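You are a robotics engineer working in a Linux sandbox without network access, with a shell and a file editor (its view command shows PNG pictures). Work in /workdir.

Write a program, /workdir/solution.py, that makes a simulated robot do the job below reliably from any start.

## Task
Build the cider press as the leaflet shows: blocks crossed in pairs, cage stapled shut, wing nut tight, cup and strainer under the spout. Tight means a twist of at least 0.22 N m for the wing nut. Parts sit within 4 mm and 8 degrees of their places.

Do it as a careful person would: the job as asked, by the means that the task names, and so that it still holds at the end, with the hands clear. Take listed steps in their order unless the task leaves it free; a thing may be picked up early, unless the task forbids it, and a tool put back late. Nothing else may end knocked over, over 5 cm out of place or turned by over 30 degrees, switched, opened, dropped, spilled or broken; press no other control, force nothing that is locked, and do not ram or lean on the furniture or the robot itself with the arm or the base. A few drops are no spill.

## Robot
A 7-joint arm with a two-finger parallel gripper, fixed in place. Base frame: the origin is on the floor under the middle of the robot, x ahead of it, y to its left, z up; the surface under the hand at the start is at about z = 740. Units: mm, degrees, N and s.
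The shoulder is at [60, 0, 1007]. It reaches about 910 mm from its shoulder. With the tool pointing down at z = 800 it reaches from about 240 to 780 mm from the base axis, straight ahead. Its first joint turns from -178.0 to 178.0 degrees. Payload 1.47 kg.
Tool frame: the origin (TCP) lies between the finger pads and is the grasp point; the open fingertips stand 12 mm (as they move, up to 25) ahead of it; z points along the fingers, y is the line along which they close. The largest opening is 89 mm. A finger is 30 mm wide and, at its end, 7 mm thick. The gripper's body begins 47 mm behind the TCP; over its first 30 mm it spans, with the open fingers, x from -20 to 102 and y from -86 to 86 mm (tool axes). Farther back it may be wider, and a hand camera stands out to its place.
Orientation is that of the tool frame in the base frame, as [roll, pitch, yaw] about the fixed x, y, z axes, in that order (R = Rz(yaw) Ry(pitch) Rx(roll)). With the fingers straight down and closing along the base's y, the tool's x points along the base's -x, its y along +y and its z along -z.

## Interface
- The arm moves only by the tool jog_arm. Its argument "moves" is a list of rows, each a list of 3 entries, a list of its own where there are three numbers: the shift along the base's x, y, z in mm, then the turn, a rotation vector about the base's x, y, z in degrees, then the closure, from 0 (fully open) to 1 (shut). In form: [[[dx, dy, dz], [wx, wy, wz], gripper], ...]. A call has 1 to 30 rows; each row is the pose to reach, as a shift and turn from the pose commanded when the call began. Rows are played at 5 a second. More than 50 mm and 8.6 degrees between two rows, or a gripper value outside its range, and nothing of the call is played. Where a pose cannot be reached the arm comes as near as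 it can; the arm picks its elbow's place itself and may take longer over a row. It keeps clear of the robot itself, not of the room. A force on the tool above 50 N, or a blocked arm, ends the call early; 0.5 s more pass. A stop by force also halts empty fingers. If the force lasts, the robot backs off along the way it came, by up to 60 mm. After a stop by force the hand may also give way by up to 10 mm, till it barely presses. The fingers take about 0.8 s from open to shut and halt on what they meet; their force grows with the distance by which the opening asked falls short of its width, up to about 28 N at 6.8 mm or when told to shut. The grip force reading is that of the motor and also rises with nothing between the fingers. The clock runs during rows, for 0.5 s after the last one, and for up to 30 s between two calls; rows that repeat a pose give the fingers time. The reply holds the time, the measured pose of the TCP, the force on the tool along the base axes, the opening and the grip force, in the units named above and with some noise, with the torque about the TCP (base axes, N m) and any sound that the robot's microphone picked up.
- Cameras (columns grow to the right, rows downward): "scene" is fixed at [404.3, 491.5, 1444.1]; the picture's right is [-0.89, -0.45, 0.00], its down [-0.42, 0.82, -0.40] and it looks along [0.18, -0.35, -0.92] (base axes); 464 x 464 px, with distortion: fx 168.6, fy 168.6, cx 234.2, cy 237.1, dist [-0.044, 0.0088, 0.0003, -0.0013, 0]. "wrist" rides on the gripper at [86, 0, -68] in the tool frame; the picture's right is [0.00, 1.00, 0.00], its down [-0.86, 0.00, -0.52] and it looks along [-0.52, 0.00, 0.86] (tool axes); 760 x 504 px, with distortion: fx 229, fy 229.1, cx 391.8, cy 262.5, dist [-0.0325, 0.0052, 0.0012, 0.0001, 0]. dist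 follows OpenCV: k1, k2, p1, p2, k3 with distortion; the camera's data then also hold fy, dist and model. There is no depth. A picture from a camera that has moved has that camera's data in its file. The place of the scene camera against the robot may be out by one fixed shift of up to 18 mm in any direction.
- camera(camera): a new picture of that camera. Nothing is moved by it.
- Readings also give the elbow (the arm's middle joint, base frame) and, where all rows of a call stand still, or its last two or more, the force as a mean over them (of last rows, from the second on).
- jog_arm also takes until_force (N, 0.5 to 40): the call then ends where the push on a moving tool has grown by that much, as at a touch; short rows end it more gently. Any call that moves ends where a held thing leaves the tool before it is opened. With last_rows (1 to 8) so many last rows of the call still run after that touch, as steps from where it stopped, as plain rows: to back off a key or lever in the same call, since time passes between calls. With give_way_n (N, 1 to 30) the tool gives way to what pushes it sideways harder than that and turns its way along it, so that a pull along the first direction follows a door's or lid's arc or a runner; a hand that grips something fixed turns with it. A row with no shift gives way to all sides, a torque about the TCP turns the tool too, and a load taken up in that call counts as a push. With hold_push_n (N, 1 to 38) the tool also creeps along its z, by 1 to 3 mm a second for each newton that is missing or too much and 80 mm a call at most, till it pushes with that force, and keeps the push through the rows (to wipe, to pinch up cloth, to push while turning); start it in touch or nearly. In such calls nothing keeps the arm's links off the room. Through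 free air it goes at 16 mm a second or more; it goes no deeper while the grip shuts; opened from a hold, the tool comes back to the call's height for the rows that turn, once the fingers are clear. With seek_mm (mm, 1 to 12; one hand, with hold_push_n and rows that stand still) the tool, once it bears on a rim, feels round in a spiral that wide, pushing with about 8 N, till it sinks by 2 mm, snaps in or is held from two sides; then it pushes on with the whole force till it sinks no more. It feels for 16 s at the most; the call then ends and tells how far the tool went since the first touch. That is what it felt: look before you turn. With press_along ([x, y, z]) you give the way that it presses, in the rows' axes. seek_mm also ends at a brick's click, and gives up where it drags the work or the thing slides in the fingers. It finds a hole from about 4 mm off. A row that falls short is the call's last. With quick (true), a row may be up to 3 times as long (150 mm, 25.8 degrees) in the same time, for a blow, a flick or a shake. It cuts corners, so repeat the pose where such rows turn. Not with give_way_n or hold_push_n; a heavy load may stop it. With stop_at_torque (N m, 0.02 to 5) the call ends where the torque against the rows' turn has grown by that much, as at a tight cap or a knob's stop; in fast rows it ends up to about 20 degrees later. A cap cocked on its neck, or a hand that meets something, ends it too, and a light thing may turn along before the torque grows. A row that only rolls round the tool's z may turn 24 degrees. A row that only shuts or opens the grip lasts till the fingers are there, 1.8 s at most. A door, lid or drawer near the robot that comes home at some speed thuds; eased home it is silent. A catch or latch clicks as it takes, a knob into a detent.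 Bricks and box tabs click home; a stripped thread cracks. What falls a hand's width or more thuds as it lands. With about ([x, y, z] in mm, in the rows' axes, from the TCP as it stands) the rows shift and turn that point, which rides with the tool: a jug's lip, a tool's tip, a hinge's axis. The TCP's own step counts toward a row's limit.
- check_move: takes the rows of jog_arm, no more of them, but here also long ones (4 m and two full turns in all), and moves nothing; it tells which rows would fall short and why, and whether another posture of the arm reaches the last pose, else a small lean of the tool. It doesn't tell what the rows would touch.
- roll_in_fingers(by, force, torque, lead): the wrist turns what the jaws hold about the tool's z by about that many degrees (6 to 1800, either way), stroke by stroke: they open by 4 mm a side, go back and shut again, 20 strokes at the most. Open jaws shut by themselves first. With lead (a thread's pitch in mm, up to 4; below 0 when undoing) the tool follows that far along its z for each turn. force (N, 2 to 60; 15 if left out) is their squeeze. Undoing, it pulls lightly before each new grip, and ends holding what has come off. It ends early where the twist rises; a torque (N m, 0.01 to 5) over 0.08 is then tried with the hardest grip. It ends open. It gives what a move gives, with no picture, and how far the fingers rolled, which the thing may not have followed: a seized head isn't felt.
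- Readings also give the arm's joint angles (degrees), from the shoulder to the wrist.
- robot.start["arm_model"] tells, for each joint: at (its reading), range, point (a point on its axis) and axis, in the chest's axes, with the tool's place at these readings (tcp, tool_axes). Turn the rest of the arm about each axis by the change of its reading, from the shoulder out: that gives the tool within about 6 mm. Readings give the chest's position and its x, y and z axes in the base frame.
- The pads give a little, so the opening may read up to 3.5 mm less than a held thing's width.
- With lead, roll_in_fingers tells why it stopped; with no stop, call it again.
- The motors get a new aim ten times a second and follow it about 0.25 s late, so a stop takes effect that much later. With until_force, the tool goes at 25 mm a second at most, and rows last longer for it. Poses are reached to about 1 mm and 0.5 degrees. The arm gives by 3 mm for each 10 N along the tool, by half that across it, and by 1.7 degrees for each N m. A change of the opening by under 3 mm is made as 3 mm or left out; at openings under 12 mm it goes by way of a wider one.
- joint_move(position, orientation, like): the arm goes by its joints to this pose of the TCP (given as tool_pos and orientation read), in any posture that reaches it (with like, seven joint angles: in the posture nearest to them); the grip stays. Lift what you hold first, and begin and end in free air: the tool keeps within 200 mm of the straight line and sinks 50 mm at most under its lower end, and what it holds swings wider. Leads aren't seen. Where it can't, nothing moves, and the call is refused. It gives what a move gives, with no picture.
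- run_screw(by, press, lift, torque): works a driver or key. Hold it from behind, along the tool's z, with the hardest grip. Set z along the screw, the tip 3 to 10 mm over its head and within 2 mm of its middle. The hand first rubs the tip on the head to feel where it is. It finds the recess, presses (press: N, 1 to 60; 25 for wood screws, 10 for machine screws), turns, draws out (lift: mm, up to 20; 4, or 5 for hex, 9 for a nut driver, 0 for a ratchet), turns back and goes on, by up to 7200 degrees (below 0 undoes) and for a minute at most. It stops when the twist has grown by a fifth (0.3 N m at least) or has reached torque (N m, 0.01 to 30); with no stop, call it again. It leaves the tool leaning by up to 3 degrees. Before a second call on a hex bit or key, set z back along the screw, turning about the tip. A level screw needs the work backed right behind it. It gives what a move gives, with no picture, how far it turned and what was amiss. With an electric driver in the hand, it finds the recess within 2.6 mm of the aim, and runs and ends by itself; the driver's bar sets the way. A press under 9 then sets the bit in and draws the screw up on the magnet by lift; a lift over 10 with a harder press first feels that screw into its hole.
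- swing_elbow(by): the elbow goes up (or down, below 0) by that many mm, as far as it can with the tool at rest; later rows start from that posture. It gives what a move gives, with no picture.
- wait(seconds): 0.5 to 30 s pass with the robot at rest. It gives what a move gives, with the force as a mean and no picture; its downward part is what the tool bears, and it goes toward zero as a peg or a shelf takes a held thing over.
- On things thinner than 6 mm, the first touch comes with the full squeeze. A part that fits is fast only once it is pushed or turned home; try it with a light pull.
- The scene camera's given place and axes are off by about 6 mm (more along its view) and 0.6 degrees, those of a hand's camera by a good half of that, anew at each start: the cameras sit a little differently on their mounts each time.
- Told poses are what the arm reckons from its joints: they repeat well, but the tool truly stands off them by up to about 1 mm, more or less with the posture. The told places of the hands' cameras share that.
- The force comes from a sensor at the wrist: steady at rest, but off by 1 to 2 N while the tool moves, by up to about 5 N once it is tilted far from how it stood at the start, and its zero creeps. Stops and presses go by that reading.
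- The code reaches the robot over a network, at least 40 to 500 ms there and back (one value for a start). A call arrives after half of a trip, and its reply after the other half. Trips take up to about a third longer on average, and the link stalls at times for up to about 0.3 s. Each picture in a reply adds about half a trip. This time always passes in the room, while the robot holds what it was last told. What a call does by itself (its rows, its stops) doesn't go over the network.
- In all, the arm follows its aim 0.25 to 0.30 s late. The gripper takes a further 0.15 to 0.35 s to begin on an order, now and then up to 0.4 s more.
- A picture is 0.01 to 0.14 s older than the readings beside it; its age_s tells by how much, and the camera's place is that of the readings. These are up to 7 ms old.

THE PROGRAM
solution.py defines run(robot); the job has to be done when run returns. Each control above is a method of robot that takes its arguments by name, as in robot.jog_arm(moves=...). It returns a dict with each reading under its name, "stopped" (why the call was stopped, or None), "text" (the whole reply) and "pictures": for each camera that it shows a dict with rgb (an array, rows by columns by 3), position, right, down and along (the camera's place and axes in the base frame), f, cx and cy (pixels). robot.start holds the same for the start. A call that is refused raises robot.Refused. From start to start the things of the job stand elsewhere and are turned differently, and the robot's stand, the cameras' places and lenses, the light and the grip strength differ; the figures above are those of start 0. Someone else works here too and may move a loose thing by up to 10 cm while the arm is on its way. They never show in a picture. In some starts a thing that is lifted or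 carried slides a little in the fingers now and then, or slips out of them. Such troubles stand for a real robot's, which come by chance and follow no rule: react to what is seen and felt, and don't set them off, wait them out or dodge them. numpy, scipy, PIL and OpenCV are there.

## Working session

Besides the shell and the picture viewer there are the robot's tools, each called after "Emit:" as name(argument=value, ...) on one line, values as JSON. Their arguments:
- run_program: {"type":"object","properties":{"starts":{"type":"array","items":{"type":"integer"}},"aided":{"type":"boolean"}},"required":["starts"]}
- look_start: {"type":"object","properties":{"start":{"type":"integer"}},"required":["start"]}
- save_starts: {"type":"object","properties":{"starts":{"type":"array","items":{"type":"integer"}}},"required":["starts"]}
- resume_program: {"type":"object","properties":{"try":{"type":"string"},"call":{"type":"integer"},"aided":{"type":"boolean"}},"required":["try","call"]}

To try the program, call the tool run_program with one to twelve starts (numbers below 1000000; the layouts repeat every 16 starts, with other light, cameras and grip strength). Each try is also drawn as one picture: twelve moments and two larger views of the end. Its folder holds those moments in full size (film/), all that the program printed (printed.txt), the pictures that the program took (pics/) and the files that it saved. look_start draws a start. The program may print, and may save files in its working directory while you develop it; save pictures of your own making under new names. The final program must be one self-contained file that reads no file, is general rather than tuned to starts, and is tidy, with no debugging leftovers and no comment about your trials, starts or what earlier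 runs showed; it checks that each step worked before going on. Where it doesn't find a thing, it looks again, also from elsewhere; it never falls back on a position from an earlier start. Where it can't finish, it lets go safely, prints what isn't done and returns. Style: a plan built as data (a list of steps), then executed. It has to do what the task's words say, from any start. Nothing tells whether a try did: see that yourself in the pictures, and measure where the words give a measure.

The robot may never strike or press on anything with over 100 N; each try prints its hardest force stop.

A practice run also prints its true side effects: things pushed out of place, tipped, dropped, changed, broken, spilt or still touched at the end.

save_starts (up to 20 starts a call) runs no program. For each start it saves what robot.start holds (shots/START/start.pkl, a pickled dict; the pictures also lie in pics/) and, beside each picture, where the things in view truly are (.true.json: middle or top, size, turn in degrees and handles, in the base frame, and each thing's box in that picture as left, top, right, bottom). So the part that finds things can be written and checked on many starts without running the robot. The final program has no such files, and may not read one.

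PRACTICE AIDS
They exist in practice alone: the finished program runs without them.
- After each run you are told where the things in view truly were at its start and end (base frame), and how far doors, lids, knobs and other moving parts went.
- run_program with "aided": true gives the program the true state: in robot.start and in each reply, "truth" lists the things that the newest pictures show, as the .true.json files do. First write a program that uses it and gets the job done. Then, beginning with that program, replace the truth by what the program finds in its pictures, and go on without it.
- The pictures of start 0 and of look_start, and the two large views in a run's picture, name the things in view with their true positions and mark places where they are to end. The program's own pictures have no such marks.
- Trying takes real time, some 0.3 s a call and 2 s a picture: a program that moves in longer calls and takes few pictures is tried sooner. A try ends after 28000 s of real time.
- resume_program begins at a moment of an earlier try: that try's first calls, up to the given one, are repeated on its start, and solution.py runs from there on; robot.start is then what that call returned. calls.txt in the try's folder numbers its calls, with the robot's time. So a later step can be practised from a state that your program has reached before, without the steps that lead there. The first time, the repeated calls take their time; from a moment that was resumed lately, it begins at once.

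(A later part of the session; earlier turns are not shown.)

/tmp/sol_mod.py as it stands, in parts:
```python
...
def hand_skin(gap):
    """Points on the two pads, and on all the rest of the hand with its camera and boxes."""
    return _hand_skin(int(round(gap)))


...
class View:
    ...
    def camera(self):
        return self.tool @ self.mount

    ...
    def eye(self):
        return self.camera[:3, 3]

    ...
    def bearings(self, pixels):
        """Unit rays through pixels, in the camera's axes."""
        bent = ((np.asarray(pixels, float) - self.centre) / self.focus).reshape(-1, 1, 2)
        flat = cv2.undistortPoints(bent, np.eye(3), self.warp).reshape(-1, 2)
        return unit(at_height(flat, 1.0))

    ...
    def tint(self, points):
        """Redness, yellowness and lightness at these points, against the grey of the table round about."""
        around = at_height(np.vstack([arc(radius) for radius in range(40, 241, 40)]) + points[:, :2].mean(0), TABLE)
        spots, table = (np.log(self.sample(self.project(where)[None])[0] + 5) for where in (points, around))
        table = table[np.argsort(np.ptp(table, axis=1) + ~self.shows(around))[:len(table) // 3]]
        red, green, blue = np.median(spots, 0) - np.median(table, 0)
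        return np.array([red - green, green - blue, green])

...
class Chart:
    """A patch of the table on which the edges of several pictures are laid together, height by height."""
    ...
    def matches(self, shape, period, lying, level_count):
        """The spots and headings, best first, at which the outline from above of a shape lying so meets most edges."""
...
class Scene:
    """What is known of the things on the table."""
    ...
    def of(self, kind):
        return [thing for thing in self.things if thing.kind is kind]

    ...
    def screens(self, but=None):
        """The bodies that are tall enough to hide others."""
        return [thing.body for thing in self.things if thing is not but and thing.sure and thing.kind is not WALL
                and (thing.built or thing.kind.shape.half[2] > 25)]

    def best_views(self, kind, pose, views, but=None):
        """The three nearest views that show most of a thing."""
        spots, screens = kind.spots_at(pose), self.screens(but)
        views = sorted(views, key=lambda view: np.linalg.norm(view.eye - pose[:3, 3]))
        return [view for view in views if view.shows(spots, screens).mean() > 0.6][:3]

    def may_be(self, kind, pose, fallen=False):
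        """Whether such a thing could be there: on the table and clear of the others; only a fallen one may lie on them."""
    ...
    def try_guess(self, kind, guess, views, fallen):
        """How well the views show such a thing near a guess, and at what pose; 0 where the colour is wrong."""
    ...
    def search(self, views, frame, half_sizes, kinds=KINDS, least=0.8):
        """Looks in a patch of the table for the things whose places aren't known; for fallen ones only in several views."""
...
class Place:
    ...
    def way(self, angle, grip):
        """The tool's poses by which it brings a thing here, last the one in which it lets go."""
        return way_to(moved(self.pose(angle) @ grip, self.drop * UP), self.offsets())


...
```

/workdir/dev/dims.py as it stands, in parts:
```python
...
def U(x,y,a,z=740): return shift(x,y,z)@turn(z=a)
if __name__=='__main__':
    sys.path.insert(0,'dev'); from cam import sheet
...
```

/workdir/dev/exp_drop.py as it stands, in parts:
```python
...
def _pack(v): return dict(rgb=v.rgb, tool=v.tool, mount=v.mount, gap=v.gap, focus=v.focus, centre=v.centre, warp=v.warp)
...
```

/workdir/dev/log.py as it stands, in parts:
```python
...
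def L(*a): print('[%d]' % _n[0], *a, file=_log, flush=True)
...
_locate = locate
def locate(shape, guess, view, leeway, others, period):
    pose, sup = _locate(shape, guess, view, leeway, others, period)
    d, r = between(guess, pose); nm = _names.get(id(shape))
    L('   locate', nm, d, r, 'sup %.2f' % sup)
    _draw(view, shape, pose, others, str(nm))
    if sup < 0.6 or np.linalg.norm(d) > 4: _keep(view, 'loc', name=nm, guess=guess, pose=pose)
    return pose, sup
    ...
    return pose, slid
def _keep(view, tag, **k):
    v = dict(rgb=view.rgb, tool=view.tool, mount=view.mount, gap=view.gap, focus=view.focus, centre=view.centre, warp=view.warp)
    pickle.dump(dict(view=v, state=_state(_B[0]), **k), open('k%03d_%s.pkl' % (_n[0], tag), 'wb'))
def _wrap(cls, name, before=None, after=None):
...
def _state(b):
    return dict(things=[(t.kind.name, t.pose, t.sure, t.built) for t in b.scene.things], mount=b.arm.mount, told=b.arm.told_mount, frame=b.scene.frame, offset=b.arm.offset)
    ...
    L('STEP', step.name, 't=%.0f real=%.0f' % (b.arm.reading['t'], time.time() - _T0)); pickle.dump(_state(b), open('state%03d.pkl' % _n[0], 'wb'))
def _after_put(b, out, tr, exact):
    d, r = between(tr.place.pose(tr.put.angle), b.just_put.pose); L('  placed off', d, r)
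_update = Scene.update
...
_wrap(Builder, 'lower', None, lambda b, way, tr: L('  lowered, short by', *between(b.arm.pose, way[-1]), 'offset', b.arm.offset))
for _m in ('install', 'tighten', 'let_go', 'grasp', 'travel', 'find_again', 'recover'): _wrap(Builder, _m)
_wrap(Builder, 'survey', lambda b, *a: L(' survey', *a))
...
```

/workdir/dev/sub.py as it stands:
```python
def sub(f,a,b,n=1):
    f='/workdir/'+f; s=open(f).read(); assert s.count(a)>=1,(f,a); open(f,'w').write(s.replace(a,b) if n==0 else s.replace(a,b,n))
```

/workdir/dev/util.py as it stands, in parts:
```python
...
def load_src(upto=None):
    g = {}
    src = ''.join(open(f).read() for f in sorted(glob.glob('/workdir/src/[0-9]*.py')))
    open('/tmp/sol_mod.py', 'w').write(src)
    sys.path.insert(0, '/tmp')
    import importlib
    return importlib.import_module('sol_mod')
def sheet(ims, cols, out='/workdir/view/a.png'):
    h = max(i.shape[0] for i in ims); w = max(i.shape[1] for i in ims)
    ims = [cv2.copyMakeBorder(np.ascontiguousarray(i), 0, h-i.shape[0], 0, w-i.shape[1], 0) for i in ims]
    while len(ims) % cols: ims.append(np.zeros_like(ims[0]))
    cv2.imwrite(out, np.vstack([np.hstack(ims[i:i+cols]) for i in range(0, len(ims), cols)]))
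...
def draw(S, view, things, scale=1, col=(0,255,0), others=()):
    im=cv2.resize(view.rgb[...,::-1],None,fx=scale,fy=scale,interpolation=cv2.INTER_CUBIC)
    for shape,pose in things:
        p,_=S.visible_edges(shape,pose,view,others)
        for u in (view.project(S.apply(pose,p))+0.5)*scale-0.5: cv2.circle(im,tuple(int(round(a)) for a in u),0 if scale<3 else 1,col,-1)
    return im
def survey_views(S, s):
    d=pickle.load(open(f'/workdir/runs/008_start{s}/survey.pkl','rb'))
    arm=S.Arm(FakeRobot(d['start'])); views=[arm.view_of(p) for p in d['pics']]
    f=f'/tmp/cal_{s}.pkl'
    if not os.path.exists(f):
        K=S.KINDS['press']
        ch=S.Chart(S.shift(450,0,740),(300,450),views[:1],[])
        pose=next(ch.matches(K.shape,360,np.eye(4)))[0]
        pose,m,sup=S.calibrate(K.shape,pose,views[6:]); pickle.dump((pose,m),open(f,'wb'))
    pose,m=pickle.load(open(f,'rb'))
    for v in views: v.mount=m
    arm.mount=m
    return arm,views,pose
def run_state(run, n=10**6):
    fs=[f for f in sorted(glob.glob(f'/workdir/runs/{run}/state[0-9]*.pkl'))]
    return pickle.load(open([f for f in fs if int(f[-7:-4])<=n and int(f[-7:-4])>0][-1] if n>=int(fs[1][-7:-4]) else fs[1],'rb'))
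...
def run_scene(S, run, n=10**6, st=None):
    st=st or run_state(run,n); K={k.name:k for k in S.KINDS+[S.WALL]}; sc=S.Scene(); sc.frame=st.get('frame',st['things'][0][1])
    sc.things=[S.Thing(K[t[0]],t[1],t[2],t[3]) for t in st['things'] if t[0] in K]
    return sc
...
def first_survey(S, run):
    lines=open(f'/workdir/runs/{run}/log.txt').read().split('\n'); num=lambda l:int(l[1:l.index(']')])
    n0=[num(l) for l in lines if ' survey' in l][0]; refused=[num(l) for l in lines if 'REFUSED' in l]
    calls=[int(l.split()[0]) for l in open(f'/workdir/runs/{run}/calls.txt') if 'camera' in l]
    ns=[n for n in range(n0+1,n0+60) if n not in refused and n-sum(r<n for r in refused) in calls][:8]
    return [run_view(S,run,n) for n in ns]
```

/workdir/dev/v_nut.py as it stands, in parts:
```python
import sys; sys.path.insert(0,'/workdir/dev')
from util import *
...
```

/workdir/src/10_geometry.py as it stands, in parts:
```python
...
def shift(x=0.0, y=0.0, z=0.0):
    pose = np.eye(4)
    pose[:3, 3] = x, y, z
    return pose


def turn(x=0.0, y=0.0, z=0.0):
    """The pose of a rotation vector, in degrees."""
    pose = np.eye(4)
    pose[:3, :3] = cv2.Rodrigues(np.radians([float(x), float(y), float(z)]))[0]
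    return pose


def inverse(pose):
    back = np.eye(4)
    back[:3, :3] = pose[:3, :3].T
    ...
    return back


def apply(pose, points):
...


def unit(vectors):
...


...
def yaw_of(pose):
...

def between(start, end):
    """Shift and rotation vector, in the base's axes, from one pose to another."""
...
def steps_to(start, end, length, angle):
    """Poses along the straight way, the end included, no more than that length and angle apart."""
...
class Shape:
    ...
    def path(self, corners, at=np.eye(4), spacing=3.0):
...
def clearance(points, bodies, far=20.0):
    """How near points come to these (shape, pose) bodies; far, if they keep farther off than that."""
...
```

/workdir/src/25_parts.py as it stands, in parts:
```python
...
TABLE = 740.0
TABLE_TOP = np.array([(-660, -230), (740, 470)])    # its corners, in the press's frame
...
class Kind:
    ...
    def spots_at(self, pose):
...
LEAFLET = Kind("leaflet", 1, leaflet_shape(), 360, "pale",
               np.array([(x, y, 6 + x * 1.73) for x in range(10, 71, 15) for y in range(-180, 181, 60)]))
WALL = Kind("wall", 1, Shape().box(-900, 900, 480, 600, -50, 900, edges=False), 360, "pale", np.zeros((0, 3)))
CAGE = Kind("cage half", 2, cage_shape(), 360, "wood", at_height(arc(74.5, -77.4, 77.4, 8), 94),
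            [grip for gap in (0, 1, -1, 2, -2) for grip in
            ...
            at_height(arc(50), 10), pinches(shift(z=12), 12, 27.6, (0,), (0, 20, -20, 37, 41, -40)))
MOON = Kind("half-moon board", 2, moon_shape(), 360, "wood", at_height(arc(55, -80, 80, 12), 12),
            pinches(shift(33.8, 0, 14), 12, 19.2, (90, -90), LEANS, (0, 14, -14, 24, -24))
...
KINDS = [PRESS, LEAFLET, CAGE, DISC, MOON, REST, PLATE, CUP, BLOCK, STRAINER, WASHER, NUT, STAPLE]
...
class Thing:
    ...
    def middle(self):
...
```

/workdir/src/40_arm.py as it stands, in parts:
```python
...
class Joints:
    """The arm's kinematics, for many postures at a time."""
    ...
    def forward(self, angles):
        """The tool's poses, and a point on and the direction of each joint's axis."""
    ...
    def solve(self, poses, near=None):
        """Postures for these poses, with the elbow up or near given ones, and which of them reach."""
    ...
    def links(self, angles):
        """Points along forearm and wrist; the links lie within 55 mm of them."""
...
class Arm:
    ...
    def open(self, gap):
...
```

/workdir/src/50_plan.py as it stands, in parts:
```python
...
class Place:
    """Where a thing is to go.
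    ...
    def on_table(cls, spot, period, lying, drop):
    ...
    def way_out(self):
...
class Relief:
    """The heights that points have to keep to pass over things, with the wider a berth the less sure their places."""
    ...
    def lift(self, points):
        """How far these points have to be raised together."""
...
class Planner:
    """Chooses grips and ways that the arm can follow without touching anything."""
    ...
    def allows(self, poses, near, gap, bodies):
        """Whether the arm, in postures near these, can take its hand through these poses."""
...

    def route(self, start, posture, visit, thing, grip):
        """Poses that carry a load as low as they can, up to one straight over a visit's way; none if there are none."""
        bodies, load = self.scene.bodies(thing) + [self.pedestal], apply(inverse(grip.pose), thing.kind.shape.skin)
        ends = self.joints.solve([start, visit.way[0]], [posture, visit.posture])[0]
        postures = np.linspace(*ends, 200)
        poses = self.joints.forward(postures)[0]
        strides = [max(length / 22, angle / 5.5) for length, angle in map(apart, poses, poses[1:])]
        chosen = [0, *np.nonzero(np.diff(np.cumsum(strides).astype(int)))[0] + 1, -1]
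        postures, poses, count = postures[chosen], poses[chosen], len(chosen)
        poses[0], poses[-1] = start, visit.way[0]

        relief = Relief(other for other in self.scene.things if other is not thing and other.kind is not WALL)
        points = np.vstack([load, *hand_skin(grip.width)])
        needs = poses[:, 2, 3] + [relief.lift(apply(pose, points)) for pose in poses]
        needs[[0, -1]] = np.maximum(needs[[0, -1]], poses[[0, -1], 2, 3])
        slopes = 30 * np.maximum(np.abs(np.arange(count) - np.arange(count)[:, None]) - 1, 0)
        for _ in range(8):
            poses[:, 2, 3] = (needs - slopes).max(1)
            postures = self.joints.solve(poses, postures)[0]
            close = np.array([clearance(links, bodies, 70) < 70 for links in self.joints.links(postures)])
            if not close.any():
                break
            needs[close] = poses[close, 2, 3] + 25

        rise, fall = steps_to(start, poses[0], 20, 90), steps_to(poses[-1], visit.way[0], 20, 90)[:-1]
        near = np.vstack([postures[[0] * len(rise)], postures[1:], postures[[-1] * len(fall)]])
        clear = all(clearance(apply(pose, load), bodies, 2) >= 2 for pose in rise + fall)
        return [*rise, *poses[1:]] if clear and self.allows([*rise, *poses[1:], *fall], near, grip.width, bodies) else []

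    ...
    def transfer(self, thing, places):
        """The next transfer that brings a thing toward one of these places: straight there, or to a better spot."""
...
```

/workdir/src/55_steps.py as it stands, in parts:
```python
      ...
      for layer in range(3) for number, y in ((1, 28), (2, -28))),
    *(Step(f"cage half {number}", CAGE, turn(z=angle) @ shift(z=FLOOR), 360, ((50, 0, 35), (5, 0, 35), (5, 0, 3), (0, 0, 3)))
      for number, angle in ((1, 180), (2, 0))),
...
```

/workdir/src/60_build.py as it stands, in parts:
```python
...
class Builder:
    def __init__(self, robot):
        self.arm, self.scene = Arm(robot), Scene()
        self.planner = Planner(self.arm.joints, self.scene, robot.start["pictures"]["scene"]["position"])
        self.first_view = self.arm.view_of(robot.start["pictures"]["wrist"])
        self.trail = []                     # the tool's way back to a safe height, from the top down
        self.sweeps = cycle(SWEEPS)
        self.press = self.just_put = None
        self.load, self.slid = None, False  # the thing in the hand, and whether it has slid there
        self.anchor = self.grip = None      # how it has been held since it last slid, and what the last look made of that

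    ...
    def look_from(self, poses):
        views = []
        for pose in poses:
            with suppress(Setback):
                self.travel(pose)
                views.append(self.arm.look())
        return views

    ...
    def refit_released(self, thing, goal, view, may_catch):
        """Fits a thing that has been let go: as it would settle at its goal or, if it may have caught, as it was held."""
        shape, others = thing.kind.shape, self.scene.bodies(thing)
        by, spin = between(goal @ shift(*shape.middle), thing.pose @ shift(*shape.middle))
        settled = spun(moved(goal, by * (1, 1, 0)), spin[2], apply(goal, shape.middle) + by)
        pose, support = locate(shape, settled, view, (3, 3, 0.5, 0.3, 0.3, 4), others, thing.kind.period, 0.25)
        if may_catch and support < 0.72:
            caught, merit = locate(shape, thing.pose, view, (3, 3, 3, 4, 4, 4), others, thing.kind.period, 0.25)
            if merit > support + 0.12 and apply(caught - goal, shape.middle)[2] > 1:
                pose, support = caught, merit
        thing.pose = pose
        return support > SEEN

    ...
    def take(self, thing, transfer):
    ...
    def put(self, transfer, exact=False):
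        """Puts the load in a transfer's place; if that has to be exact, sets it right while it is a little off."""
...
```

```bash
cd /workdir && python3 - <<'E'
import sys; sys.path.insert(0,'dev')
from sub import sub
f='src/60_build.py'
sub(f,'apply(caught - goal, shape.middle)[2] > 1','apply(caught, shape.middle)[2] > apply(goal, shape.middle)[2] + 1')
sub(f,'just_put','just_seen',0)
sub(f,'''        views = []
        if thing.fallen:''','''        views, self.just_seen = [], thing
        if thing.fallen:''')
f='dev/log.py'
sub(f,'''def locate(shape, guess, view, leeway, others, period):
    pose, sup = _locate(shape, guess, view, leeway, others, period)''','''def locate(shape, guess, view, leeway, others, period, *a):
    pose, sup = _locate(shape, guess, view, leeway, others, period, *a)''')
sub(f,'''def _after_put(b, out, tr, exact):
    d, r = between(tr.place.pose(tr.put.angle), b.just_put.pose); L('  placed off', d, r)''','''def _after_put(b, out, tr, exact=False):
    d, r = between(tr.place.pose(tr.put.angle), b.just_seen.pose); L('  placed off', d, r)''')
sub(f,"'find_again', 'recover'): _wrap(Builder, _m)","""'put_aside', 'carry'): _wrap(Builder, _m)
def _after_find(b, o, th):
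    if th.falls: L('  found', th.kind.name, th.middle, 'stance', th.kind.stances.index(th.stance), 'up', th.pose[2, :3] * 10, 'way_out' if th.way_out else '')
_wrap(Builder, 'find_again', None, _after_find)
_wrap(Builder, 'make_room', lambda b, th: L(' make room for', th.kind.name))
_wrap(Builder, 'lose', lambda b, th: L(' LOSE', th.kind.name, b.arm.pose[:3, 3], 't=%.0f' % b.arm.reading['t']))
_wrap(Builder, 'skim', None, lambda b, o, r: L('  skim', o, 'q', b.arm.angles))
_wrap(Planner, 'route', None, lambda p, r, st, *a: L('  route', len(r), [int(x[2, 3] - TABLE) for x in r[::3]]) if r else L('  NO ROUTE'))
_search = Scene.search
def _srch(sc, views, frame, half, kinds=KINDS, least=0.8):
    if len(views) > 1 and any(t.fallen for t in sc.things):
        pickle.dump(dict(views=[_pack(v) for v in views], state=_state(_B[0]), frame=frame, half=half, haunts=[(t.kind.name, t.haunts) for t in sc.things if t.fallen]), open('k%03d_fall.pkl' % _n[0], 'wb'))
    _search(sc, views, frame, half, kinds, least)
Scene.search = _srch""")
sub(f,'''def _keep(view, tag, **k):
    v = dict(rgb=view.rgb, tool=view.tool, mount=view.mount, gap=view.gap, focus=view.focus, centre=view.centre, warp=view.warp)
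    pickle.dump(dict(view=v,''','''def _pack(view): return dict(rgb=view.rgb, tool=view.tool, mount=view.mount, gap=view.gap, focus=view.focus, centre=view.centre, warp=view.warp)
def _keep(view, tag, **k):
    pickle.dump(dict(view=_pack(view),''')
E
cat > dev/t_plan.py <<'E'
import sys; sys.path.insert(0,'/workdir/dev')
from util import *
S=load_src(); np.set_printoptions(precision=0,suppress=True,linewidth=160)
def lean(p): return np.degrees(np.arcsin(p[2,0]))*-1
def layout(s):
    run=[r for r in ('016_start%d'%s,'016_start%d'%(s+16),'014_start%d'%s,'015_start%d'%s) if os.path.exists('/workdir/runs/'+r)][0]
    st=pickle.load(open(sorted(glob.glob(f'/workdir/runs/{run}/state[0-9]*.pkl'))[1],'rb'))
    start=pickle.load(open('/workdir/shots/%d/start.pkl'%s,'rb')); sc=run_scene(S,run,st=st)
    return sc,S.Planner(S.Joints(start),sc,start['pictures']['scene']['position'])
if __name__=='__main__':
  for s in map(int,sys.argv[1:]):
    sc,pl=layout(s); out=[]; T=time.time(); press=sc.of(S.PRESS)[0].pose
    def go(th,places,name):
        for _ in range(3):
            tr=pl.transfer(th,places)
            if not tr: out.append(name+':NONE'); return False
            r=pl.route(tr.take.way[0],tr.take.posture,tr.put,th,tr.grip)
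            load=S.apply(S.inverse(tr.grip.pose),th.kind.shape.corners); hs=[S.apply(p,load)[:,2].min()-740 for p in r]
            out.append('%s%s:%.0f%s'%(name,'' if tr.place in places else '*',tr.cost,'[%d %d/%d]'%(len(r),np.median(hs),max(hs)) if r else '[HIGH]'))
            th.pose=tr.place.pose(tr.put.angle); th.way_out=tr.place.way_out()
            if tr.place in places: return True
    for st in S.PLAN:
        if st.action!="install": continue
        loose=sorted([t for t in sc.of(st.kind) if not t.built],key=lambda t:abs(np.hypot(t.middle[0]-60,t.middle[1])-480))
        if not loose: out.append(st.name+' missing'); continue
        th=loose[0]; nm=st.name.replace('half-moon board ','m').replace('cage half ','c').replace('block','b').replace('staple','s').replace(' ','')[:3]
        if st.kind is S.STAPLE and sc.of(S.REST):
            r=sc.of(S.REST)[0]
            go(th,[S.Place([r],lambda x=x:r.pose@S.shift(x,0,S.REST_TOP)@S.turn(z=90),180,((0,0,23),),drop=14,lying=S.LYING,most_lean=58) for x in(24,-24)],'r')
        pc=S.Place([sc.of(S.PRESS)[0]],lambda:press@st.pose,st.period,st.approach,lying=S.LYING if st.kind is S.STAPLE else np.eye(4),most_lean=15 if st.kind is S.NUT else 90)
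        if not go(th,[pc],nm): th.pose=pc.pose(0)
        th.built=True
    print(s,'%.0fs'%(time.time()-T),' '.join(out),flush=True)
E
ls shots; cat > dev/par.sh <<'E'
#!/bin/bash
export OMP_NUM_THREADS=1 OPENBLAS_NUM_THREADS=1
(timeout 570 python3 $1 0 1 2 3 4 5 6 7 > /tmp/o1.txt 2>&1 & sleep 1; timeout 570 python3 $1 8 9 10 11 12 13 14 15 > /tmp/o2.txt 2>&1; wait); cat /tmp/o1.txt /tmp/o2.txt
E
dev/par.sh dev/t_plan.py
```

```text
0
1
10
11
12
13
14
15
2
3
4
5
6
7
8
9
0 16s dra:2[19 232/267] m1:3[38 134/267] m2:3[21 146/267] b1:1[42 256/267] b2:1[28 44/267] b3:1[24 43/267] b4:1[28 44/267] b5:2[28 89/267] b6:2[28 63/267] c1:4[32 218/267] c2:4[23 215/265] r:8[22 52/53] s1:1[22 75/216] r*:0[30 42/106] r:5[47 53/189] s2:0[26 113/267] pre:0[23 156/267] was:0[28 53/270] win:0[24 97/267] cup:0[8 86/131] str:0[29 52/125]
1 17s dra:2[18 246/267] m1:3[35 134/267] m2:5[42 113/269] b1:1[15 138/267] b2:1[28 48/267] b3:1[29 42/267] b4:1[24 88/267] b5:1[20 114/268] b6:1[23 83/267] c1:3[19 219/219] c2:4[36 154/218] r*:0[43 44/111] r:5[58 52/212] s1:1[24 115/217] r*:0[56 42/176] r:5[58 52/212] s2:1[34 81/256] pre:0[31 91/267] was:0[30 55/270] win:2[37 52/267] cup*:2[36 219/286] cup:0[23 224/287] str:0[11 46/131]
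2 21s dra:2[18 216/266] m1:3[14 155/266] m2*:8[30 44/46] m2:3[23 223/267] b1:1[34 45/267] b2:1[33 44/266] b3:1[20 109/266] b4:1[21 138/266] b5:1[28 92/267] b6:1[32 44/266] c1:3[18 218/266] c2:4[32 178/218] r:12[24 51/53] s1:0[22 104/216] r*:0[19 42/45] r:6[40 49/120] s2:0[26 112/266] pre:0[24 141/266] was:0[30 54/269] win:0[28 51/266] cup*:9[26 42/45] cup:0[23 45/131] str:0[9 89/124]
3 10s dra:2[19 231/266] m1:3[34 133/267] m2*:0[20 42/45] m2:3[23 231/266] b1:1[28 43/266] b2:1[26 78/266] b3:1[28 42/266] b4:2[30 44/266] b5:2[30 112/266] b6:1[30 111/266] c1:3[30 218/266] c2:3[21 216/218] r*:0[17 42/45] r:5[39 44/52] s1:1[22 90/216] r:7[23 52/57] s2:0[27 128/266] pre:0[23 132/266] was:0[29 57/269] win:0[25 98/266] cup:0[10 44/131] str:0[13 44/124]
4 10s dra:2[18 250/267] m1:3[25 141/267] m2:3[30 44/267] b1:1[33 44/267] b2:1[33 44/267] b3:1[24 43/267] b4:1[29 44/267] b5:1[23 126/268] b6:4[22 114/267] c1:3[26 219/267] c2:8[HIGH] r:8[23 44/53] s1:1[34 52/217] r:6[37 52/53] s2:0[27 118/236] pre:0[23 156/267] was:0[21 130/270] win:0[33 52/267] cup:2[35 96/132] str:0[17 48/131]
5 27s dra:2[18 220/266] m1:4[34 101/267] m2:3[23 133/267] b1:1[33 47/266] b2:1[19 146/267] b3:1[23 44/266] b4:1[30 45/267] b5:1[32 103/268] b6:1[23 112/267] c1:3[14 208/218] c2*:4[31 154/218] c2:3[24 218/266] r:6[48 52/75] s1:3[23 51/216] r*:7[39 67/118] r:4[38 51/114] s2:5[39 185/268] pre:0[21 186/266] was:0[22 133/270] win*:3[13 42/45] win:0[20 186/266] cup:0[7 71/131] str:1[19 179/218]
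6 8s dra:2[19 234/266] m1:3[22 89/266] m2:3[34 114/267] b1:1[32 68/267] b2:1[20 153/266] b3:1[28 45/266] b4:1[26 114/267] b5:1[20 114/267] b6:1[36 48/266] c1:5[31 158/266] c2:4[10 133/144] s1:6[HIGH] s2:NONE pre:0[22 171/266] was:0[29 53/269] wing nut missing cup:0[18 54/132] str:0[11 50/131]
7 22s dra:2[19 232/267] m1:3[37 134/268] m2*:10[35 44/48] m2:3[24 70/267] b1:1[21 245/267] b2:1[19 145/267] b3:1[28 43/267] b4:2[31 42/268] b5:1[27 114/268] b6:1[31 100/267] c1:3[19 219/267] c2:3[17 219/219] r:6[27 43/52] s1:1[22 67/217] r*:0[6 44/45] r:5[27 43/56] s2:0[27 129/267] pre:0[21 157/267] was:0[30 49/270] win:0[29 52/267] cup*:2[28 206/288] cup:0[45 218/288] str:0[11 52/125]
8 20s dra:2[22 157/267] m1:4[37 134/268] m2:3[22 131/267] b1:1[27 113/267] b2:1[32 113/268] b3:1[23 113/267] b4:1[32 112/267] b5:1[33 108/268] b6:1[24 112/267] c1:3[12 133/144] c2:3[26 212/218] r*:0[33 45/207] r:4[58 44/140] s1:1[34 51/217] r*:0[47 48/110] r:4[58 44/140] s2:1[34 81/256] pre:0[22 171/267] was:0[27 58/270] win:0[24 91/267] cup:0[33 42/132] str:0[6 109/131]
9 15s dra:2[18 214/267] m1:3[19 123/267] m2:3[24 100/267] b1:1[20 189/267] b2:1[33 44/267] b3:1[16 120/267] b4:1[24 88/267] b5:1[31 44/267] b6*:7[34 44/45] b6:1[26 48/267] c1:4[35 219/267] c2:3[16 217/267] r:6[21 44/53] s1:1[34 74/217] r*:0[44 45/226] r:4[42 51/125] s2:0[27 120/236] pre:1[30 72/267] was:0[22 114/270] win:2[18 221/267] cup:0[16 44/132] str:0[23 42/124]
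10 21s dra:2[21 176/266] m1:3[34 134/267] m2:3[35 157/267] b1:1[33 112/267] b2:1[29 113/266] b3:1[28 68/266] b4:1[27 113/267] b5*:7[17 42/45] b5:1[22 115/266] b6:2[28 112/267] c1:3[10 133/144] c2:3[17 218/218] r:10[40 52/53] s1:1[22 101/216] r*:0[43 53/217] r:7[41 44/162] s2:0[26 116/266] pre:0[22 171/266] was:0[27 53/270] win:0[33 52/266] cup:12[52 213/261] str:6[9 123/132]
11 17s dra:2[20 187/267] m1:3[34 134/267] m2:3[25 113/266] b1:1[26 113/267] b2:1[32 113/268] b3:2[30 109/267] b4:1[24 113/267] b5:1[29 113/267] b6:5[36 108/267] c1:3[10 173/218] c2:3[22 217/267] r*:0[40 74/216] r:4[42 43/89] s1:1[34 51/217] r*:0[36 74/224] r:4[40 82/196] s2:0[27 118/256] pre:0[18 214/266] was:0[27 77/270] win:4[30 52/267] cup:2[43 42/132] str:0[22 52/131]
12 24s dra:2[HIGH] m1:3[18 112/267] m2:3[26 113/266] b1:1[28 43/267] b2:1[33 62/267] b3:1[18 88/266] b4:2[30 43/266] b5:1[17 175/267] b6:2[27 43/267] c1:3[31 218/266] c2*:8[25 72/194] c2:3[22 218/266] r:4[28 44/56] s1:2[23 52/216] r*:9[HIGH] r:3[40 100/220] s2:1[27 98/225] pre:2[35 74/266] was:0[27 77/269] win:0[24 217/266] cup:0[32 42/131] str:0[10 80/124]
13 17s dra:2[18 218/267] m1:3[19 56/267] m2*:0[23 42/45] m2:3[23 205/267] b1:1[23 112/267] b2:1[33 42/267] b3:1[18 113/267] b4:1[28 90/267] b5*:6[14 43/45] b5:1[26 49/268] block 6 missing c1:3[34 177/212] c2:6[24 212/257] r:6[42 50/53] s1:1[22 52/217] r*:0[47 45/188] r:5[43 43/81] s2:0[27 129/267] pre:0[25 127/267] was:0[30 49/270] win:0[33 52/267] cup:6[25 43/132] str:0[13 44/125]
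14 16s dra:2[17 236/267] m1:3[36 134/267] m2:3[34 134/268] b1:1[31 61/267] b2:1[29 44/267] b3:1[30 42/267] b4:1[32 44/267] b5:1[17 154/267] b6:1[24 48/267] c1:3[32 219/267] c2:3[27 209/219] r*:0[45 52/167] r:5[58 47/146] s1:1[23 52/217] r:6[22 52/54] s2:1[34 81/262] pre:0[25 97/267] was:0[29 52/270] win:0[34 51/267] cup*:7[31 207/287] cup:0[24 206/226] str:0[15 44/132]
15 14s dra:2[25 225/267] m1:3[19 103/267] m2:3[20 157/268] b1:1[34 43/267] b2:1[36 42/267] b3:1[26 42/267] b4:1[28 44/267] b5:1[25 82/267] b6:6[25 113/267] c1:4[34 218/267] c2:3[19 217/267] r*:1[22 126/208] r:4[40 100/202] s1:1[34 52/217] r*:0[51 52/107] r:4[42 53/125] s2:0[27 121/236] pre:0[22 171/267] was:0[27 61/270] win:2[30 52/267] cup:1[40 51/132] str:0[14 45/124]
```

```bash
cd /workdir && python3 - <<'E'
import sys; sys.path.insert(0,'dev')
from sub import sub
f='src/50_plan.py'
s=open(f).read()
a=s.index('    def route(self'); b=s.index('    # grips\n')
s=s[:a]+'''    def track(self, ends, bulge):
        """Poses a stride apart between two postures, by the joints but bent away from the shoulder, and rough postures."""
        postures = np.linspace(*ends, 300)
        poses = self.joints.forward(postures)[0]
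        outward = unit(poses[:, :2, 3] - self.joints.shoulder[:2])
        poses[:, :2, 3] += bulge * outward * np.sin(np.linspace(0, np.pi, len(poses)))[:, None]
        lengths = np.linalg.norm(np.diff(poses[:, :2, 3], axis=0), axis=1)
        angles = Rotation.from_matrix(poses[1:, :3, :3] @ poses[:-1, :3, :3].transpose(0, 2, 1)).magnitude()
        strides = np.cumsum(np.maximum(lengths / 22, np.degrees(angles) / 5.5)).astype(int)
        chosen = [0, *np.nonzero(np.diff(strides))[0] + 1, -1]
        return poses[chosen], postures[chosen]

    def lift_track(self, poses, postures, needs, bodies):
        """Raises a track in place, by gentle slopes, to the heights that it needs and till the arm's links pass too."""
        slopes = 30 * np.maximum(np.abs(np.arange(len(poses)) - np.arange(len(poses))[:, None]) - 1, 0)
        for _ in range(8):
            poses[:, 2, 3] = (needs - slopes).max(1)
            postures[:], reached = self.joints.solve(poses, postures)
            close = np.array([clearance(links, bodies, 70) < 70 for links in self.joints.links(postures)])
            if not (close.any() and reached.all()):
                break
            needs[close] = poses[close, 2, 3] + 25

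    def route(self, start, posture, visit, thing, grip):
        """Poses that carry a load low and over the table, up to one straight above a visit's way; none if there are none."""
        end, best, least = visit.way[0], [], np.inf
        ends = self.joints.solve([start, end], [posture, visit.posture])[0]
        bodies, load = self.scene.bodies(thing) + [self.pedestal], apply(inverse(grip.pose), thing.kind.shape.skin)
        relief = Relief(other for other in self.scene.things if other is not thing and other.kind is not WALL)
        points = np.vstack([load, *hand_skin(grip.width)])

        def risk(heights):
            middles = poses[:, :3, 3] + poses[:, :3, :3] @ load.mean(0)
            return np.sum(heights - TABLE + 300 * ~self.scene.on_table(middles, 40))

        for bulge in (0, -60, 60, -130, 130, 220):
            poses, postures = self.track(ends, bulge)
            needs = poses[:, 2, 3] + [relief.lift(apply(pose, points)) for pose in poses]
            needs[[0, -1]] = np.maximum(needs[[0, -1]], (start[2, 3], end[2, 3]))
            if risk(needs) < least:
                self.lift_track(poses, postures, needs, bodies)
                rise, fall = steps_to(start, poses[0], 20, 90), steps_to(poses[-1], end, 20, 90)[:-1]
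                near = np.vstack([postures[[0] * len(rise)], postures[1:], postures[[-1] * len(fall)]])
                if (risk(poses[:, 2, 3]) < least and self.allows([*rise, *poses[1:], *fall], near, grip.width, bodies)
                        and all(clearance(apply(pose, load), bodies, 2) >= 2 for pose in rise + fall)):
                    best, least = [*rise, *poses[1:]], risk(poses[:, 2, 3])
        return best

'''+s[b:]
open(f,'w').write(s)
sub('src/55_steps.py','(50, 0, 35)','(75, 0, 35)')
E
dev/par.sh dev/t_plan.py | sed -E 's/ b[1-6]:[0-9]+\[[0-9 \/]+\]//g; s/ (pre|was):[0-9]+\[[0-9 \/]+\]//g'
```

```text
0 18s dra:2[18 188/267] m1:3[38 46/268] m2:3[19 172/267] c1:4[32 123/218] c2:4[18 172/218] r:8[22 44/53] s1:1[20 56/216] r*:0[32 42/104] r:5[47 54/188] s2:0[24 88/217] win:0[20 135/267] cup:0[8 86/131] str:0[29 52/125]
1 19s dra:2[14 246/267] m1:3[36 42/267] m2:5[42 44/268] c1:3[17 134/145] c2:4[36 52/144] r*:0[43 42/111] r:5[58 48/121] s1:1[20 52/217] r*:0[56 46/115] r:5[58 48/121] s2:1[34 52/267] win:2[31 42/267] cup*:2[33 147/194] cup:0[39 42/131] str:0[11 46/131]
2 21s dra:2[18 187/266] m1:3[14 155/266] m2*:8[30 44/46] m2:3[23 149/267] c1:3[21 218/266] c2:4[32 58/144] r:12[24 44/53] s1:0[20 57/216] r*:0[19 42/45] r:6[39 51/120] s2:0[24 96/216] win:0[25 66/266] cup*:9[24 42/45] cup:0[22 42/131] str:0[8 84/124]
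3 11s dra:2[21 143/266] m1:3[34 45/267] m2*:0[20 42/44] m2:3[23 158/267] c1:3[31 112/144] c2:3[26 58/144] r*:0[17 42/45] r:5[39 43/52] s1:1[20 51/216] r:7[23 44/52] s2:0[24 102/216] win:0[21 126/266] cup:0[10 44/131] str:0[13 44/124]
4 11s dra:2[14 246/267] m1:3[25 55/267] m2:3[27 50/267] c1:3[27 113/145] c2:8[34 42/137] r:8[23 43/53] s1:1[34 49/217] r:6[37 43/53] s2:0[23 96/217] win:0[29 52/267] cup:2[35 42/132] str:0[17 48/131]
5 22s dra:2[15 205/266] m1:4[34 51/267] m2:3[21 146/267] c1:3[13 144/144] c2*:4[29 86/146] c2:3[31 73/218] r:6[48 43/75] s1:3[20 74/216] r*:7[38 67/118] r:4[37 51/114] s2:5[39 214/268] win*:3[13 42/44] win:0[16 198/266] cup:0[7 71/131] str:1[20 193/218]
6 9s dra:2[15 229/266] m1:3[21 73/266] m2:3[34 114/267] c1:5[31 42/218] c2:4[8 133/137] s1:6[HIGH] s2:NONE wing nut missing cup:0[18 42/132] str:0[11 52/131]
7 18s dra:2[18 188/267] m1:3[37 42/268] m2*:10[35 44/47] m2:3[24 88/267] c1:3[19 219/267] c2:3[19 134/145] r:6[27 43/52] s1:1[20 55/217] r*:0[6 44/45] r:5[27 43/53] s2:0[24 103/217] win:0[25 67/267] cup*:2[23 166/243] cup:0[45 42/132] str:0[11 70/125]
8 20s dra:2[21 137/267] m1:4[35 44/268] m2:3[21 116/267] c1:3[9 105/137] c2:3[26 124/137] r*:0[35 42/45] r:4[58 50/123] s1:1[34 51/217] r*:0[47 48/110] r:4[58 50/140] s2:1[34 52/267] win:0[21 123/267] cup:0[33 42/131] str:0[6 95/131]
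9 17s dra:2[18 241/267] m1:3[18 119/267] m2:3[22 131/267] b6*:7[34 44/45] c1:4[35 157/219] c2:3[15 217/253] r:6[21 44/53] s1:1[34 71/217] r*:0[52 42/86] r:4[44 43/84] s2:0[23 96/217] win:2[14 209/267] cup:0[16 42/131] str:0[22 42/124]
10 20s dra:2[18 191/266] m1:3[34 114/268] m2:3[35 109/267] b5*:7[17 42/44] c1:3[7 133/137] c2:3[16 173/218] r:10[40 43/52] s1:1[20 52/216] r*:0[41 49/189] r:7[41 44/156] s2:0[23 73/216] win:0[29 52/266] cup:12[57 216/240] str:6[9 121/131]
11 13s dra:2[20 158/267] m1:3[34 133/267] m2:3[22 115/266] c1:3[9 133/137] c2:3[21 133/144] r*:0[48 42/74] r:4[42 43/79] s1:1[34 51/217] r*:0[39 42/73] r:4[40 82/196] s2:0[23 92/216] win:4[26 59/267] cup:2[43 42/132] str:0[21 52/131]
12 22s dra:2[17 203/266] m1:3[18 111/267] m2:3[24 88/266] c1:3[31 218/266] c2*:8[25 72/194] c2:3[22 217/266] r:4[28 44/56] s1:2[20 64/216] r*:9[HIGH] r:3[39 99/193] s2:1[23 96/216] win:0[30 43/266] cup:0[32 42/131] str:0[9 71/124]
13 17s dra:2[18 188/267] m1:3[18 89/267] m2*:0[23 42/44] m2:3[25 134/267] b5*:6[13 43/44] block 6 missing c1:3[34 94/138] c2:6[22 146/215] r:6[42 43/53] s1:1[20 52/217] r*:0[44 42/119] r:5[42 44/78] s2:0[24 112/217] win:0[28 72/267] cup:6[25 42/132] str:0[13 44/125]
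14 17s dra:2[15 232/267] m1:3[37 45/268] m2:3[34 98/267] c1:3[32 135/219] c2:3[22 87/138] r*:0[42 44/70] r:5[58 42/52] s1:1[20 52/217] r:6[22 45/54] s2:1[34 52/267] win:0[29 45/267] cup*:7[29 207/287] cup:0[31 42/132] str:0[14 44/132]
15 14s dra:2[27 134/267] m1:3[18 101/267] m2:3[20 157/268] c1:4[34 113/218] c2:3[19 178/218] r*:1[25 42/93] r:4[40 99/202] s1:1[34 52/217] r*:0[51 52/105] r:4[42 53/121] s2:0[23 96/216] win:2[26 55/267] cup:1[40 42/131] str:0[13 45/124]
```

```bash
cd /workdir && cat > dev/t_survey2.py <<'E'
import sys; sys.path.insert(0,'/workdir/dev')
from util import *
S=load_src(); np.set_printoptions(precision=0,suppress=True,linewidth=160)
for run in sys.argv[1:]:
    views=first_survey(S,run); old=run_scene(S,run,0); sc=run_scene(S,run,0); t0=time.time()
    sc.things=[t for t in sc.things if t.kind in (S.PRESS,S.WALL)]
    sc.search(views,sc.frame@S.shift(*S.TABLE_TOP.mean(0)),np.ptp(S.TABLE_TOP,axis=0)/2+40)
    print(run,'%.0fs'%(time.time()-t0),'missing',[k.name for k in S.KINDS if len(sc.of(k))<k.count],'differs',[(t.kind.name,t.middle) for t in sc.things if min([np.linalg.norm(t.middle-o.middle) for o in old.of(t.kind)],default=99)>5],flush=True)
E
export OMP_NUM_THREADS=1 OPENBLAS_NUM_THREADS=1
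(python3 dev/t_survey2.py 016_start{22,17,18,19,21,23} > /tmp/o1.txt 2>&1 & sleep 1; python3 dev/t_survey2.py 016_start{24,25,10,12,13,14} > /tmp/o2.txt 2>&1; wait); cat /tmp/o1.txt /tmp/o2.txt; cat dev/build.sh
```

```text
016_start22 16s missing ['leaflet', 'wing nut', 'staple'] differs [('staple rest', array([ 583., -517.,  757.]))]
016_start17 15s missing [] differs []
016_start18 15s missing [] differs []
016_start19 15s missing [] differs []
016_start21 14s missing [] differs []
016_start23 16s missing [] differs []
016_start24 17s missing [] differs []
016_start25 15s missing [] differs []
016_start10 15s missing [] differs []
016_start12 14s missing [] differs []
016_start13 15s missing ['block'] differs []
016_start14 15s missing [] differs []
#!/bin/bash
# usage: dev/build.sh [extra files appended]
cd /workdir; cat src/[0-9]*.py "$@" > solution.py; python3 -m py_compile solution.py && wc -l solution.py
```

```bash
cd /workdir && cat > /tmp/t.py <<'E'
import sys; sys.path.insert(0,'/workdir/dev')
from util import *
S=load_src(); np.set_printoptions(precision=2,suppress=True,linewidth=160)
run='016_start22'
views=first_survey(S,run); sc=run_scene(S,run,0)
sc.things=[t for t in sc.things if t.kind in (S.PRESS,S.WALL)]
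fr=sc.frame@S.shift(*S.TABLE_TOP.mean(0)); half=np.ptp(S.TABLE_TOP,axis=0)/2+40
ch=S.Chart(fr,half,views,sc.screens())
for spot,score in list(ch.matches(S.LEAFLET.shape,360,np.eye(4),2))[:8]:
    for a in (0,180):
        g=spot@S.turn(z=a); print(g[:2,3],S.yaw_of(g),'%.2f'%score,sc.may_be(S.LEAFLET,g),sc.try_guess(S.LEAFLET,g,views,False)[0], views[1].tint(S.LEAFLET.spots_at(g)))
sc.search(views,fr,half)
sheet([draw(S,v,sc.bodies()[:1]+sc.bodies()[2:]) for v in views[:4]],2)
for r in ('016_start17','016_start18','016_start19','016_start21','016_start23','016_start24','016_start25','016_start10','016_start12','016_start13','016_start14','014_start6'):
    sc=run_scene(S,r,0); 
    for t in sc.of(S.LEAFLET): p=S.inverse(sc.frame)@t.pose; print(r,p[:2,3],S.yaw_of(p))
E
python3 /tmp/t.py
```

```text
[232.68 322.8 ] 1.0056820527605057 0.92 False 0.0 [-0.    0.02 -0.  ]
[232.68 322.8 ] -178.99431794723952 0.92 False 0.0 [ 0.    0.01 -0.01]
[ 231.97 -399.27] -0.06894105514965077 0.88 False 0.0 [ 0.58  0.27 -0.64]
[ 231.97 -399.27] 179.93105894485035 0.88 False 0.0 [ 0.33  0.25 -0.55]
[ 232.27 -267.25] -0.06894105514965077 0.85 False 0.0 [ 0.56  0.2  -1.09]
[ 232.27 -267.25] 179.93105894485035 0.85 False 0.0 [ 0.47  0.2  -0.52]
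[ 233.18 -493.26] 1.0056820527605057 0.85 False 0.0 [ 0.55  0.26 -0.6 ]
[ 233.18 -493.26] -178.99431794723952 0.85 False 0.0 [ 0.41  0.2  -0.62]
[ 232.77 -461.26] -179.5316180571028 0.85 False 0.0 [ 0.34  0.24 -0.53]
[ 232.77 -461.26] 0.4683819428972083 0.85 False 0.0 [ 0.53  0.23 -0.61]
[ 232.81 -309.25] -0.06894105514965077 0.85 False 0.0 [ 0.57  0.2  -0.98]
[ 232.81 -309.25] 179.93105894485035 0.85 False 0.0 [ 0.5   0.24 -0.57]
[231.69  88.77] -0.06894105514965077 0.83 False 0.0 [0.03 0.04 0.06]
[231.69  88.77] 179.93105894485035 0.83 False 0.0 [-0.02  0.03  0.11]
[232.02  62.77] -0.06894105514965077 0.82 False 0.0 [0.07 0.06 0.05]
[232.02  62.77] 179.93105894485035 0.82 False 0.0 [-0.02  0.05  0.14]
016_start17 [396.45 206.05] 90.78063150151908
016_start18 [393.7  243.34] 94.85372249696448
016_start19 [436.88 212.48] 90.942587315608
016_start21 [443.11 192.53] 92.60714531462307
016_start23 [325.41 225.68] 90.29276026520208
016_start24 [440.56 230.98] 97.7124859525301
016_start25 [329.37 257.89] 88.88261353523183
016_start10 [421.   223.43] 96.27470694592688
016_start12 [395.42 231.47] 91.27079651123418
016_start13 [369.1  237.24] 82.14749670559269
016_start14 [356.48 257.78] 89.41300591471345
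014_start6 [403.44 209.24] 88.61279949815511
```

View /workdir/view/a.png

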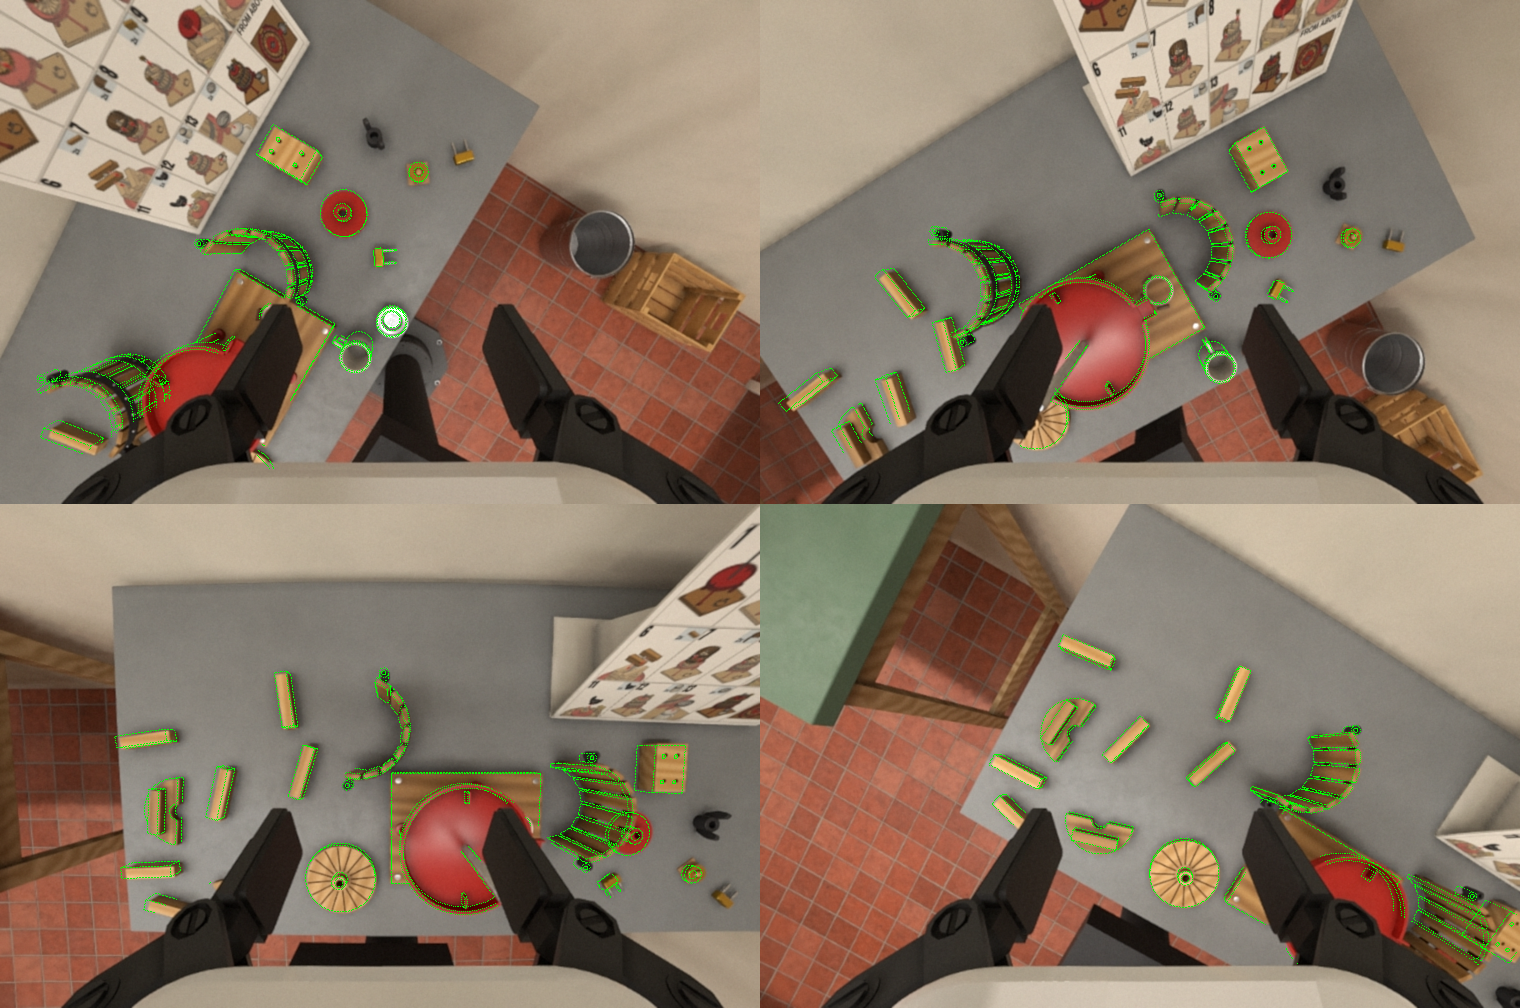

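```bash
cd /workdir && cat > /tmp/t.py <<'E'
import sys; sys.path.insert(0,'/workdir/dev')
from util import *
S=load_src(); np.set_printoptions(precision=2,suppress=True,linewidth=160)
run='016_start22'
views=first_survey(S,run); sc=run_scene(S,run,0)
sc.things=[t for t in sc.things if t.kind in (S.PRESS,S.WALL)]
fr=sc.frame@S.shift(*S.TABLE_TOP.mean(0)); half=np.ptp(S.TABLE_TOP,axis=0)/2+40
ch=S.Chart(fr,half,views,sc.screens())
def at(u,z=750):
    v=views[0]; r=v.camera[:3,:3]@v.bearings([u])[0]; return v.eye+r*(z-v.eye[2])/r[2]
for K,p in ((S.LEAFLET,(at((199,233),744)+at((310,40),744))/2),(S.NUT,at((375,137))),(S.STAPLE,at((463,155)))):
    print(K.name,p,S.apply(S.inverse(sc.frame),p))
    for i,(spot,score) in enumerate(ch.matches(K.shape,K.period,np.eye(4),2)):
        if np.linalg.norm(spot[:2,3]-p[:2])<(100 if K is S.LEAFLET else 25):
          for a in (0,180):
            g=spot@S.turn(z=a); bv=sc.best_views(K,g,views); print(' ',i,g[:2,3],'%.0f'%S.yaw_of(g),'%.2f'%score,sc.may_be(K,g),'%.2f'%sc.try_guess(K,g,views,False)[0], [v.tint(K.spots_at(g)) for v in bv])
    print(i,score)
E
python3 /tmp/t.py
```

```text
leaflet [ 668.64 -511.63  744.  ] [405.97 203.19   4.  ]
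  11 [ 669.53 -517.65] 179 0.77 False 0.00 [array([ 0.  ,  0.01, -0.01], dtype=float32), array([0.08, 0.04, 0.27], dtype=float32), array([ 0.01,  0.01, -0.01], dtype=float32)]
  11 [ 669.53 -517.65] -1 0.77 True 0.40 [array([0.03, 0.06, 0.39], dtype=float32), array([0.1 , 0.08, 0.21], dtype=float32), array([0.03, 0.03, 0.49], dtype=float32)]
  58 [ 726.4  -584.92] 20 0.36 True 0.25 [array([0.02, 0.04, 0.44], dtype=float32), array([0.03, 0.04, 0.44], dtype=float32)]
  58 [ 726.4  -584.92] -160 0.36 False 0.00 [array([0.16, 0.12, 0.12], dtype=float32), array([0.07, 0.02, 0.31], dtype=float32), array([ 0.03,  0.08, -0.04], dtype=float32)]
  64 [ 709.81 -539.13] -163 0.34 False 0.00 [array([0.01, 0.1 , 0.15], dtype=float32), array([0.15, 0.06, 0.2 ], dtype=float32), array([0.09, 0.05, 0.05], dtype=float32)]
  64 [ 709.81 -539.13] 17 0.34 True 0.26 [array([0.02, 0.03, 0.45], dtype=float32), array([0.03, 0.04, 0.43], dtype=float32), array([0.03, 0.03, 0.46], dtype=float32)]
70 0.330141727740948
wing nut [ 468.73 -627.99  750.  ] [519.74   1.8   10.  ]
  3 [ 470.91 -626.21] -12 0.53 True 0.52 [array([ 0.03, -0.  , -0.82], dtype=float32), array([ 0.03,  0.  , -0.94], dtype=float32), array([ 0.02,  0.01, -1.15], dtype=float32)]
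  3 [ 470.91 -626.21] 168 0.53 True 0.52 [array([ 0.03, -0.  , -0.83], dtype=float32), array([ 0.02,  0.  , -0.97], dtype=float32), array([ 0.01,  0.  , -1.25], dtype=float32)]
6 0.33141874012194183
staple [ 312.14 -685.54  750.  ] [ 575.28 -155.51   10.  ]
  1 [ 309.67 -686.29] -132 0.51 True 0.50 [array([ 0.29,  1.12, -0.04], dtype=float32), array([ 0.31,  1.11, -0.1 ], dtype=float32), array([ 0.3 ,  0.97, -0.24], dtype=float32)]
  1 [ 309.67 -686.29] 48 0.51 True 0.25 [array([ 0.29,  1.12, -0.04], dtype=float32), array([ 0.31,  1.11, -0.1 ], dtype=float32), array([ 0.3 ,  0.97, -0.24], dtype=float32)]
  16 [ 329.51 -674.04] 123 0.35 True 0.00 [array([ 0.03,  0.03, -0.3 ], dtype=float32), array([ 0.11,  0.2 , -0.64], dtype=float32), array([ 0.29,  0.79, -0.69], dtype=float32)]
  16 [ 329.51 -674.04] -57 0.35 True 0.00 [array([ 0.03,  0.03, -0.3 ], dtype=float32), array([ 0.11,  0.2 , -0.64], dtype=float32), array([ 0.29,  0.79, -0.69], dtype=float32)]
34 0.33021840509378686
```

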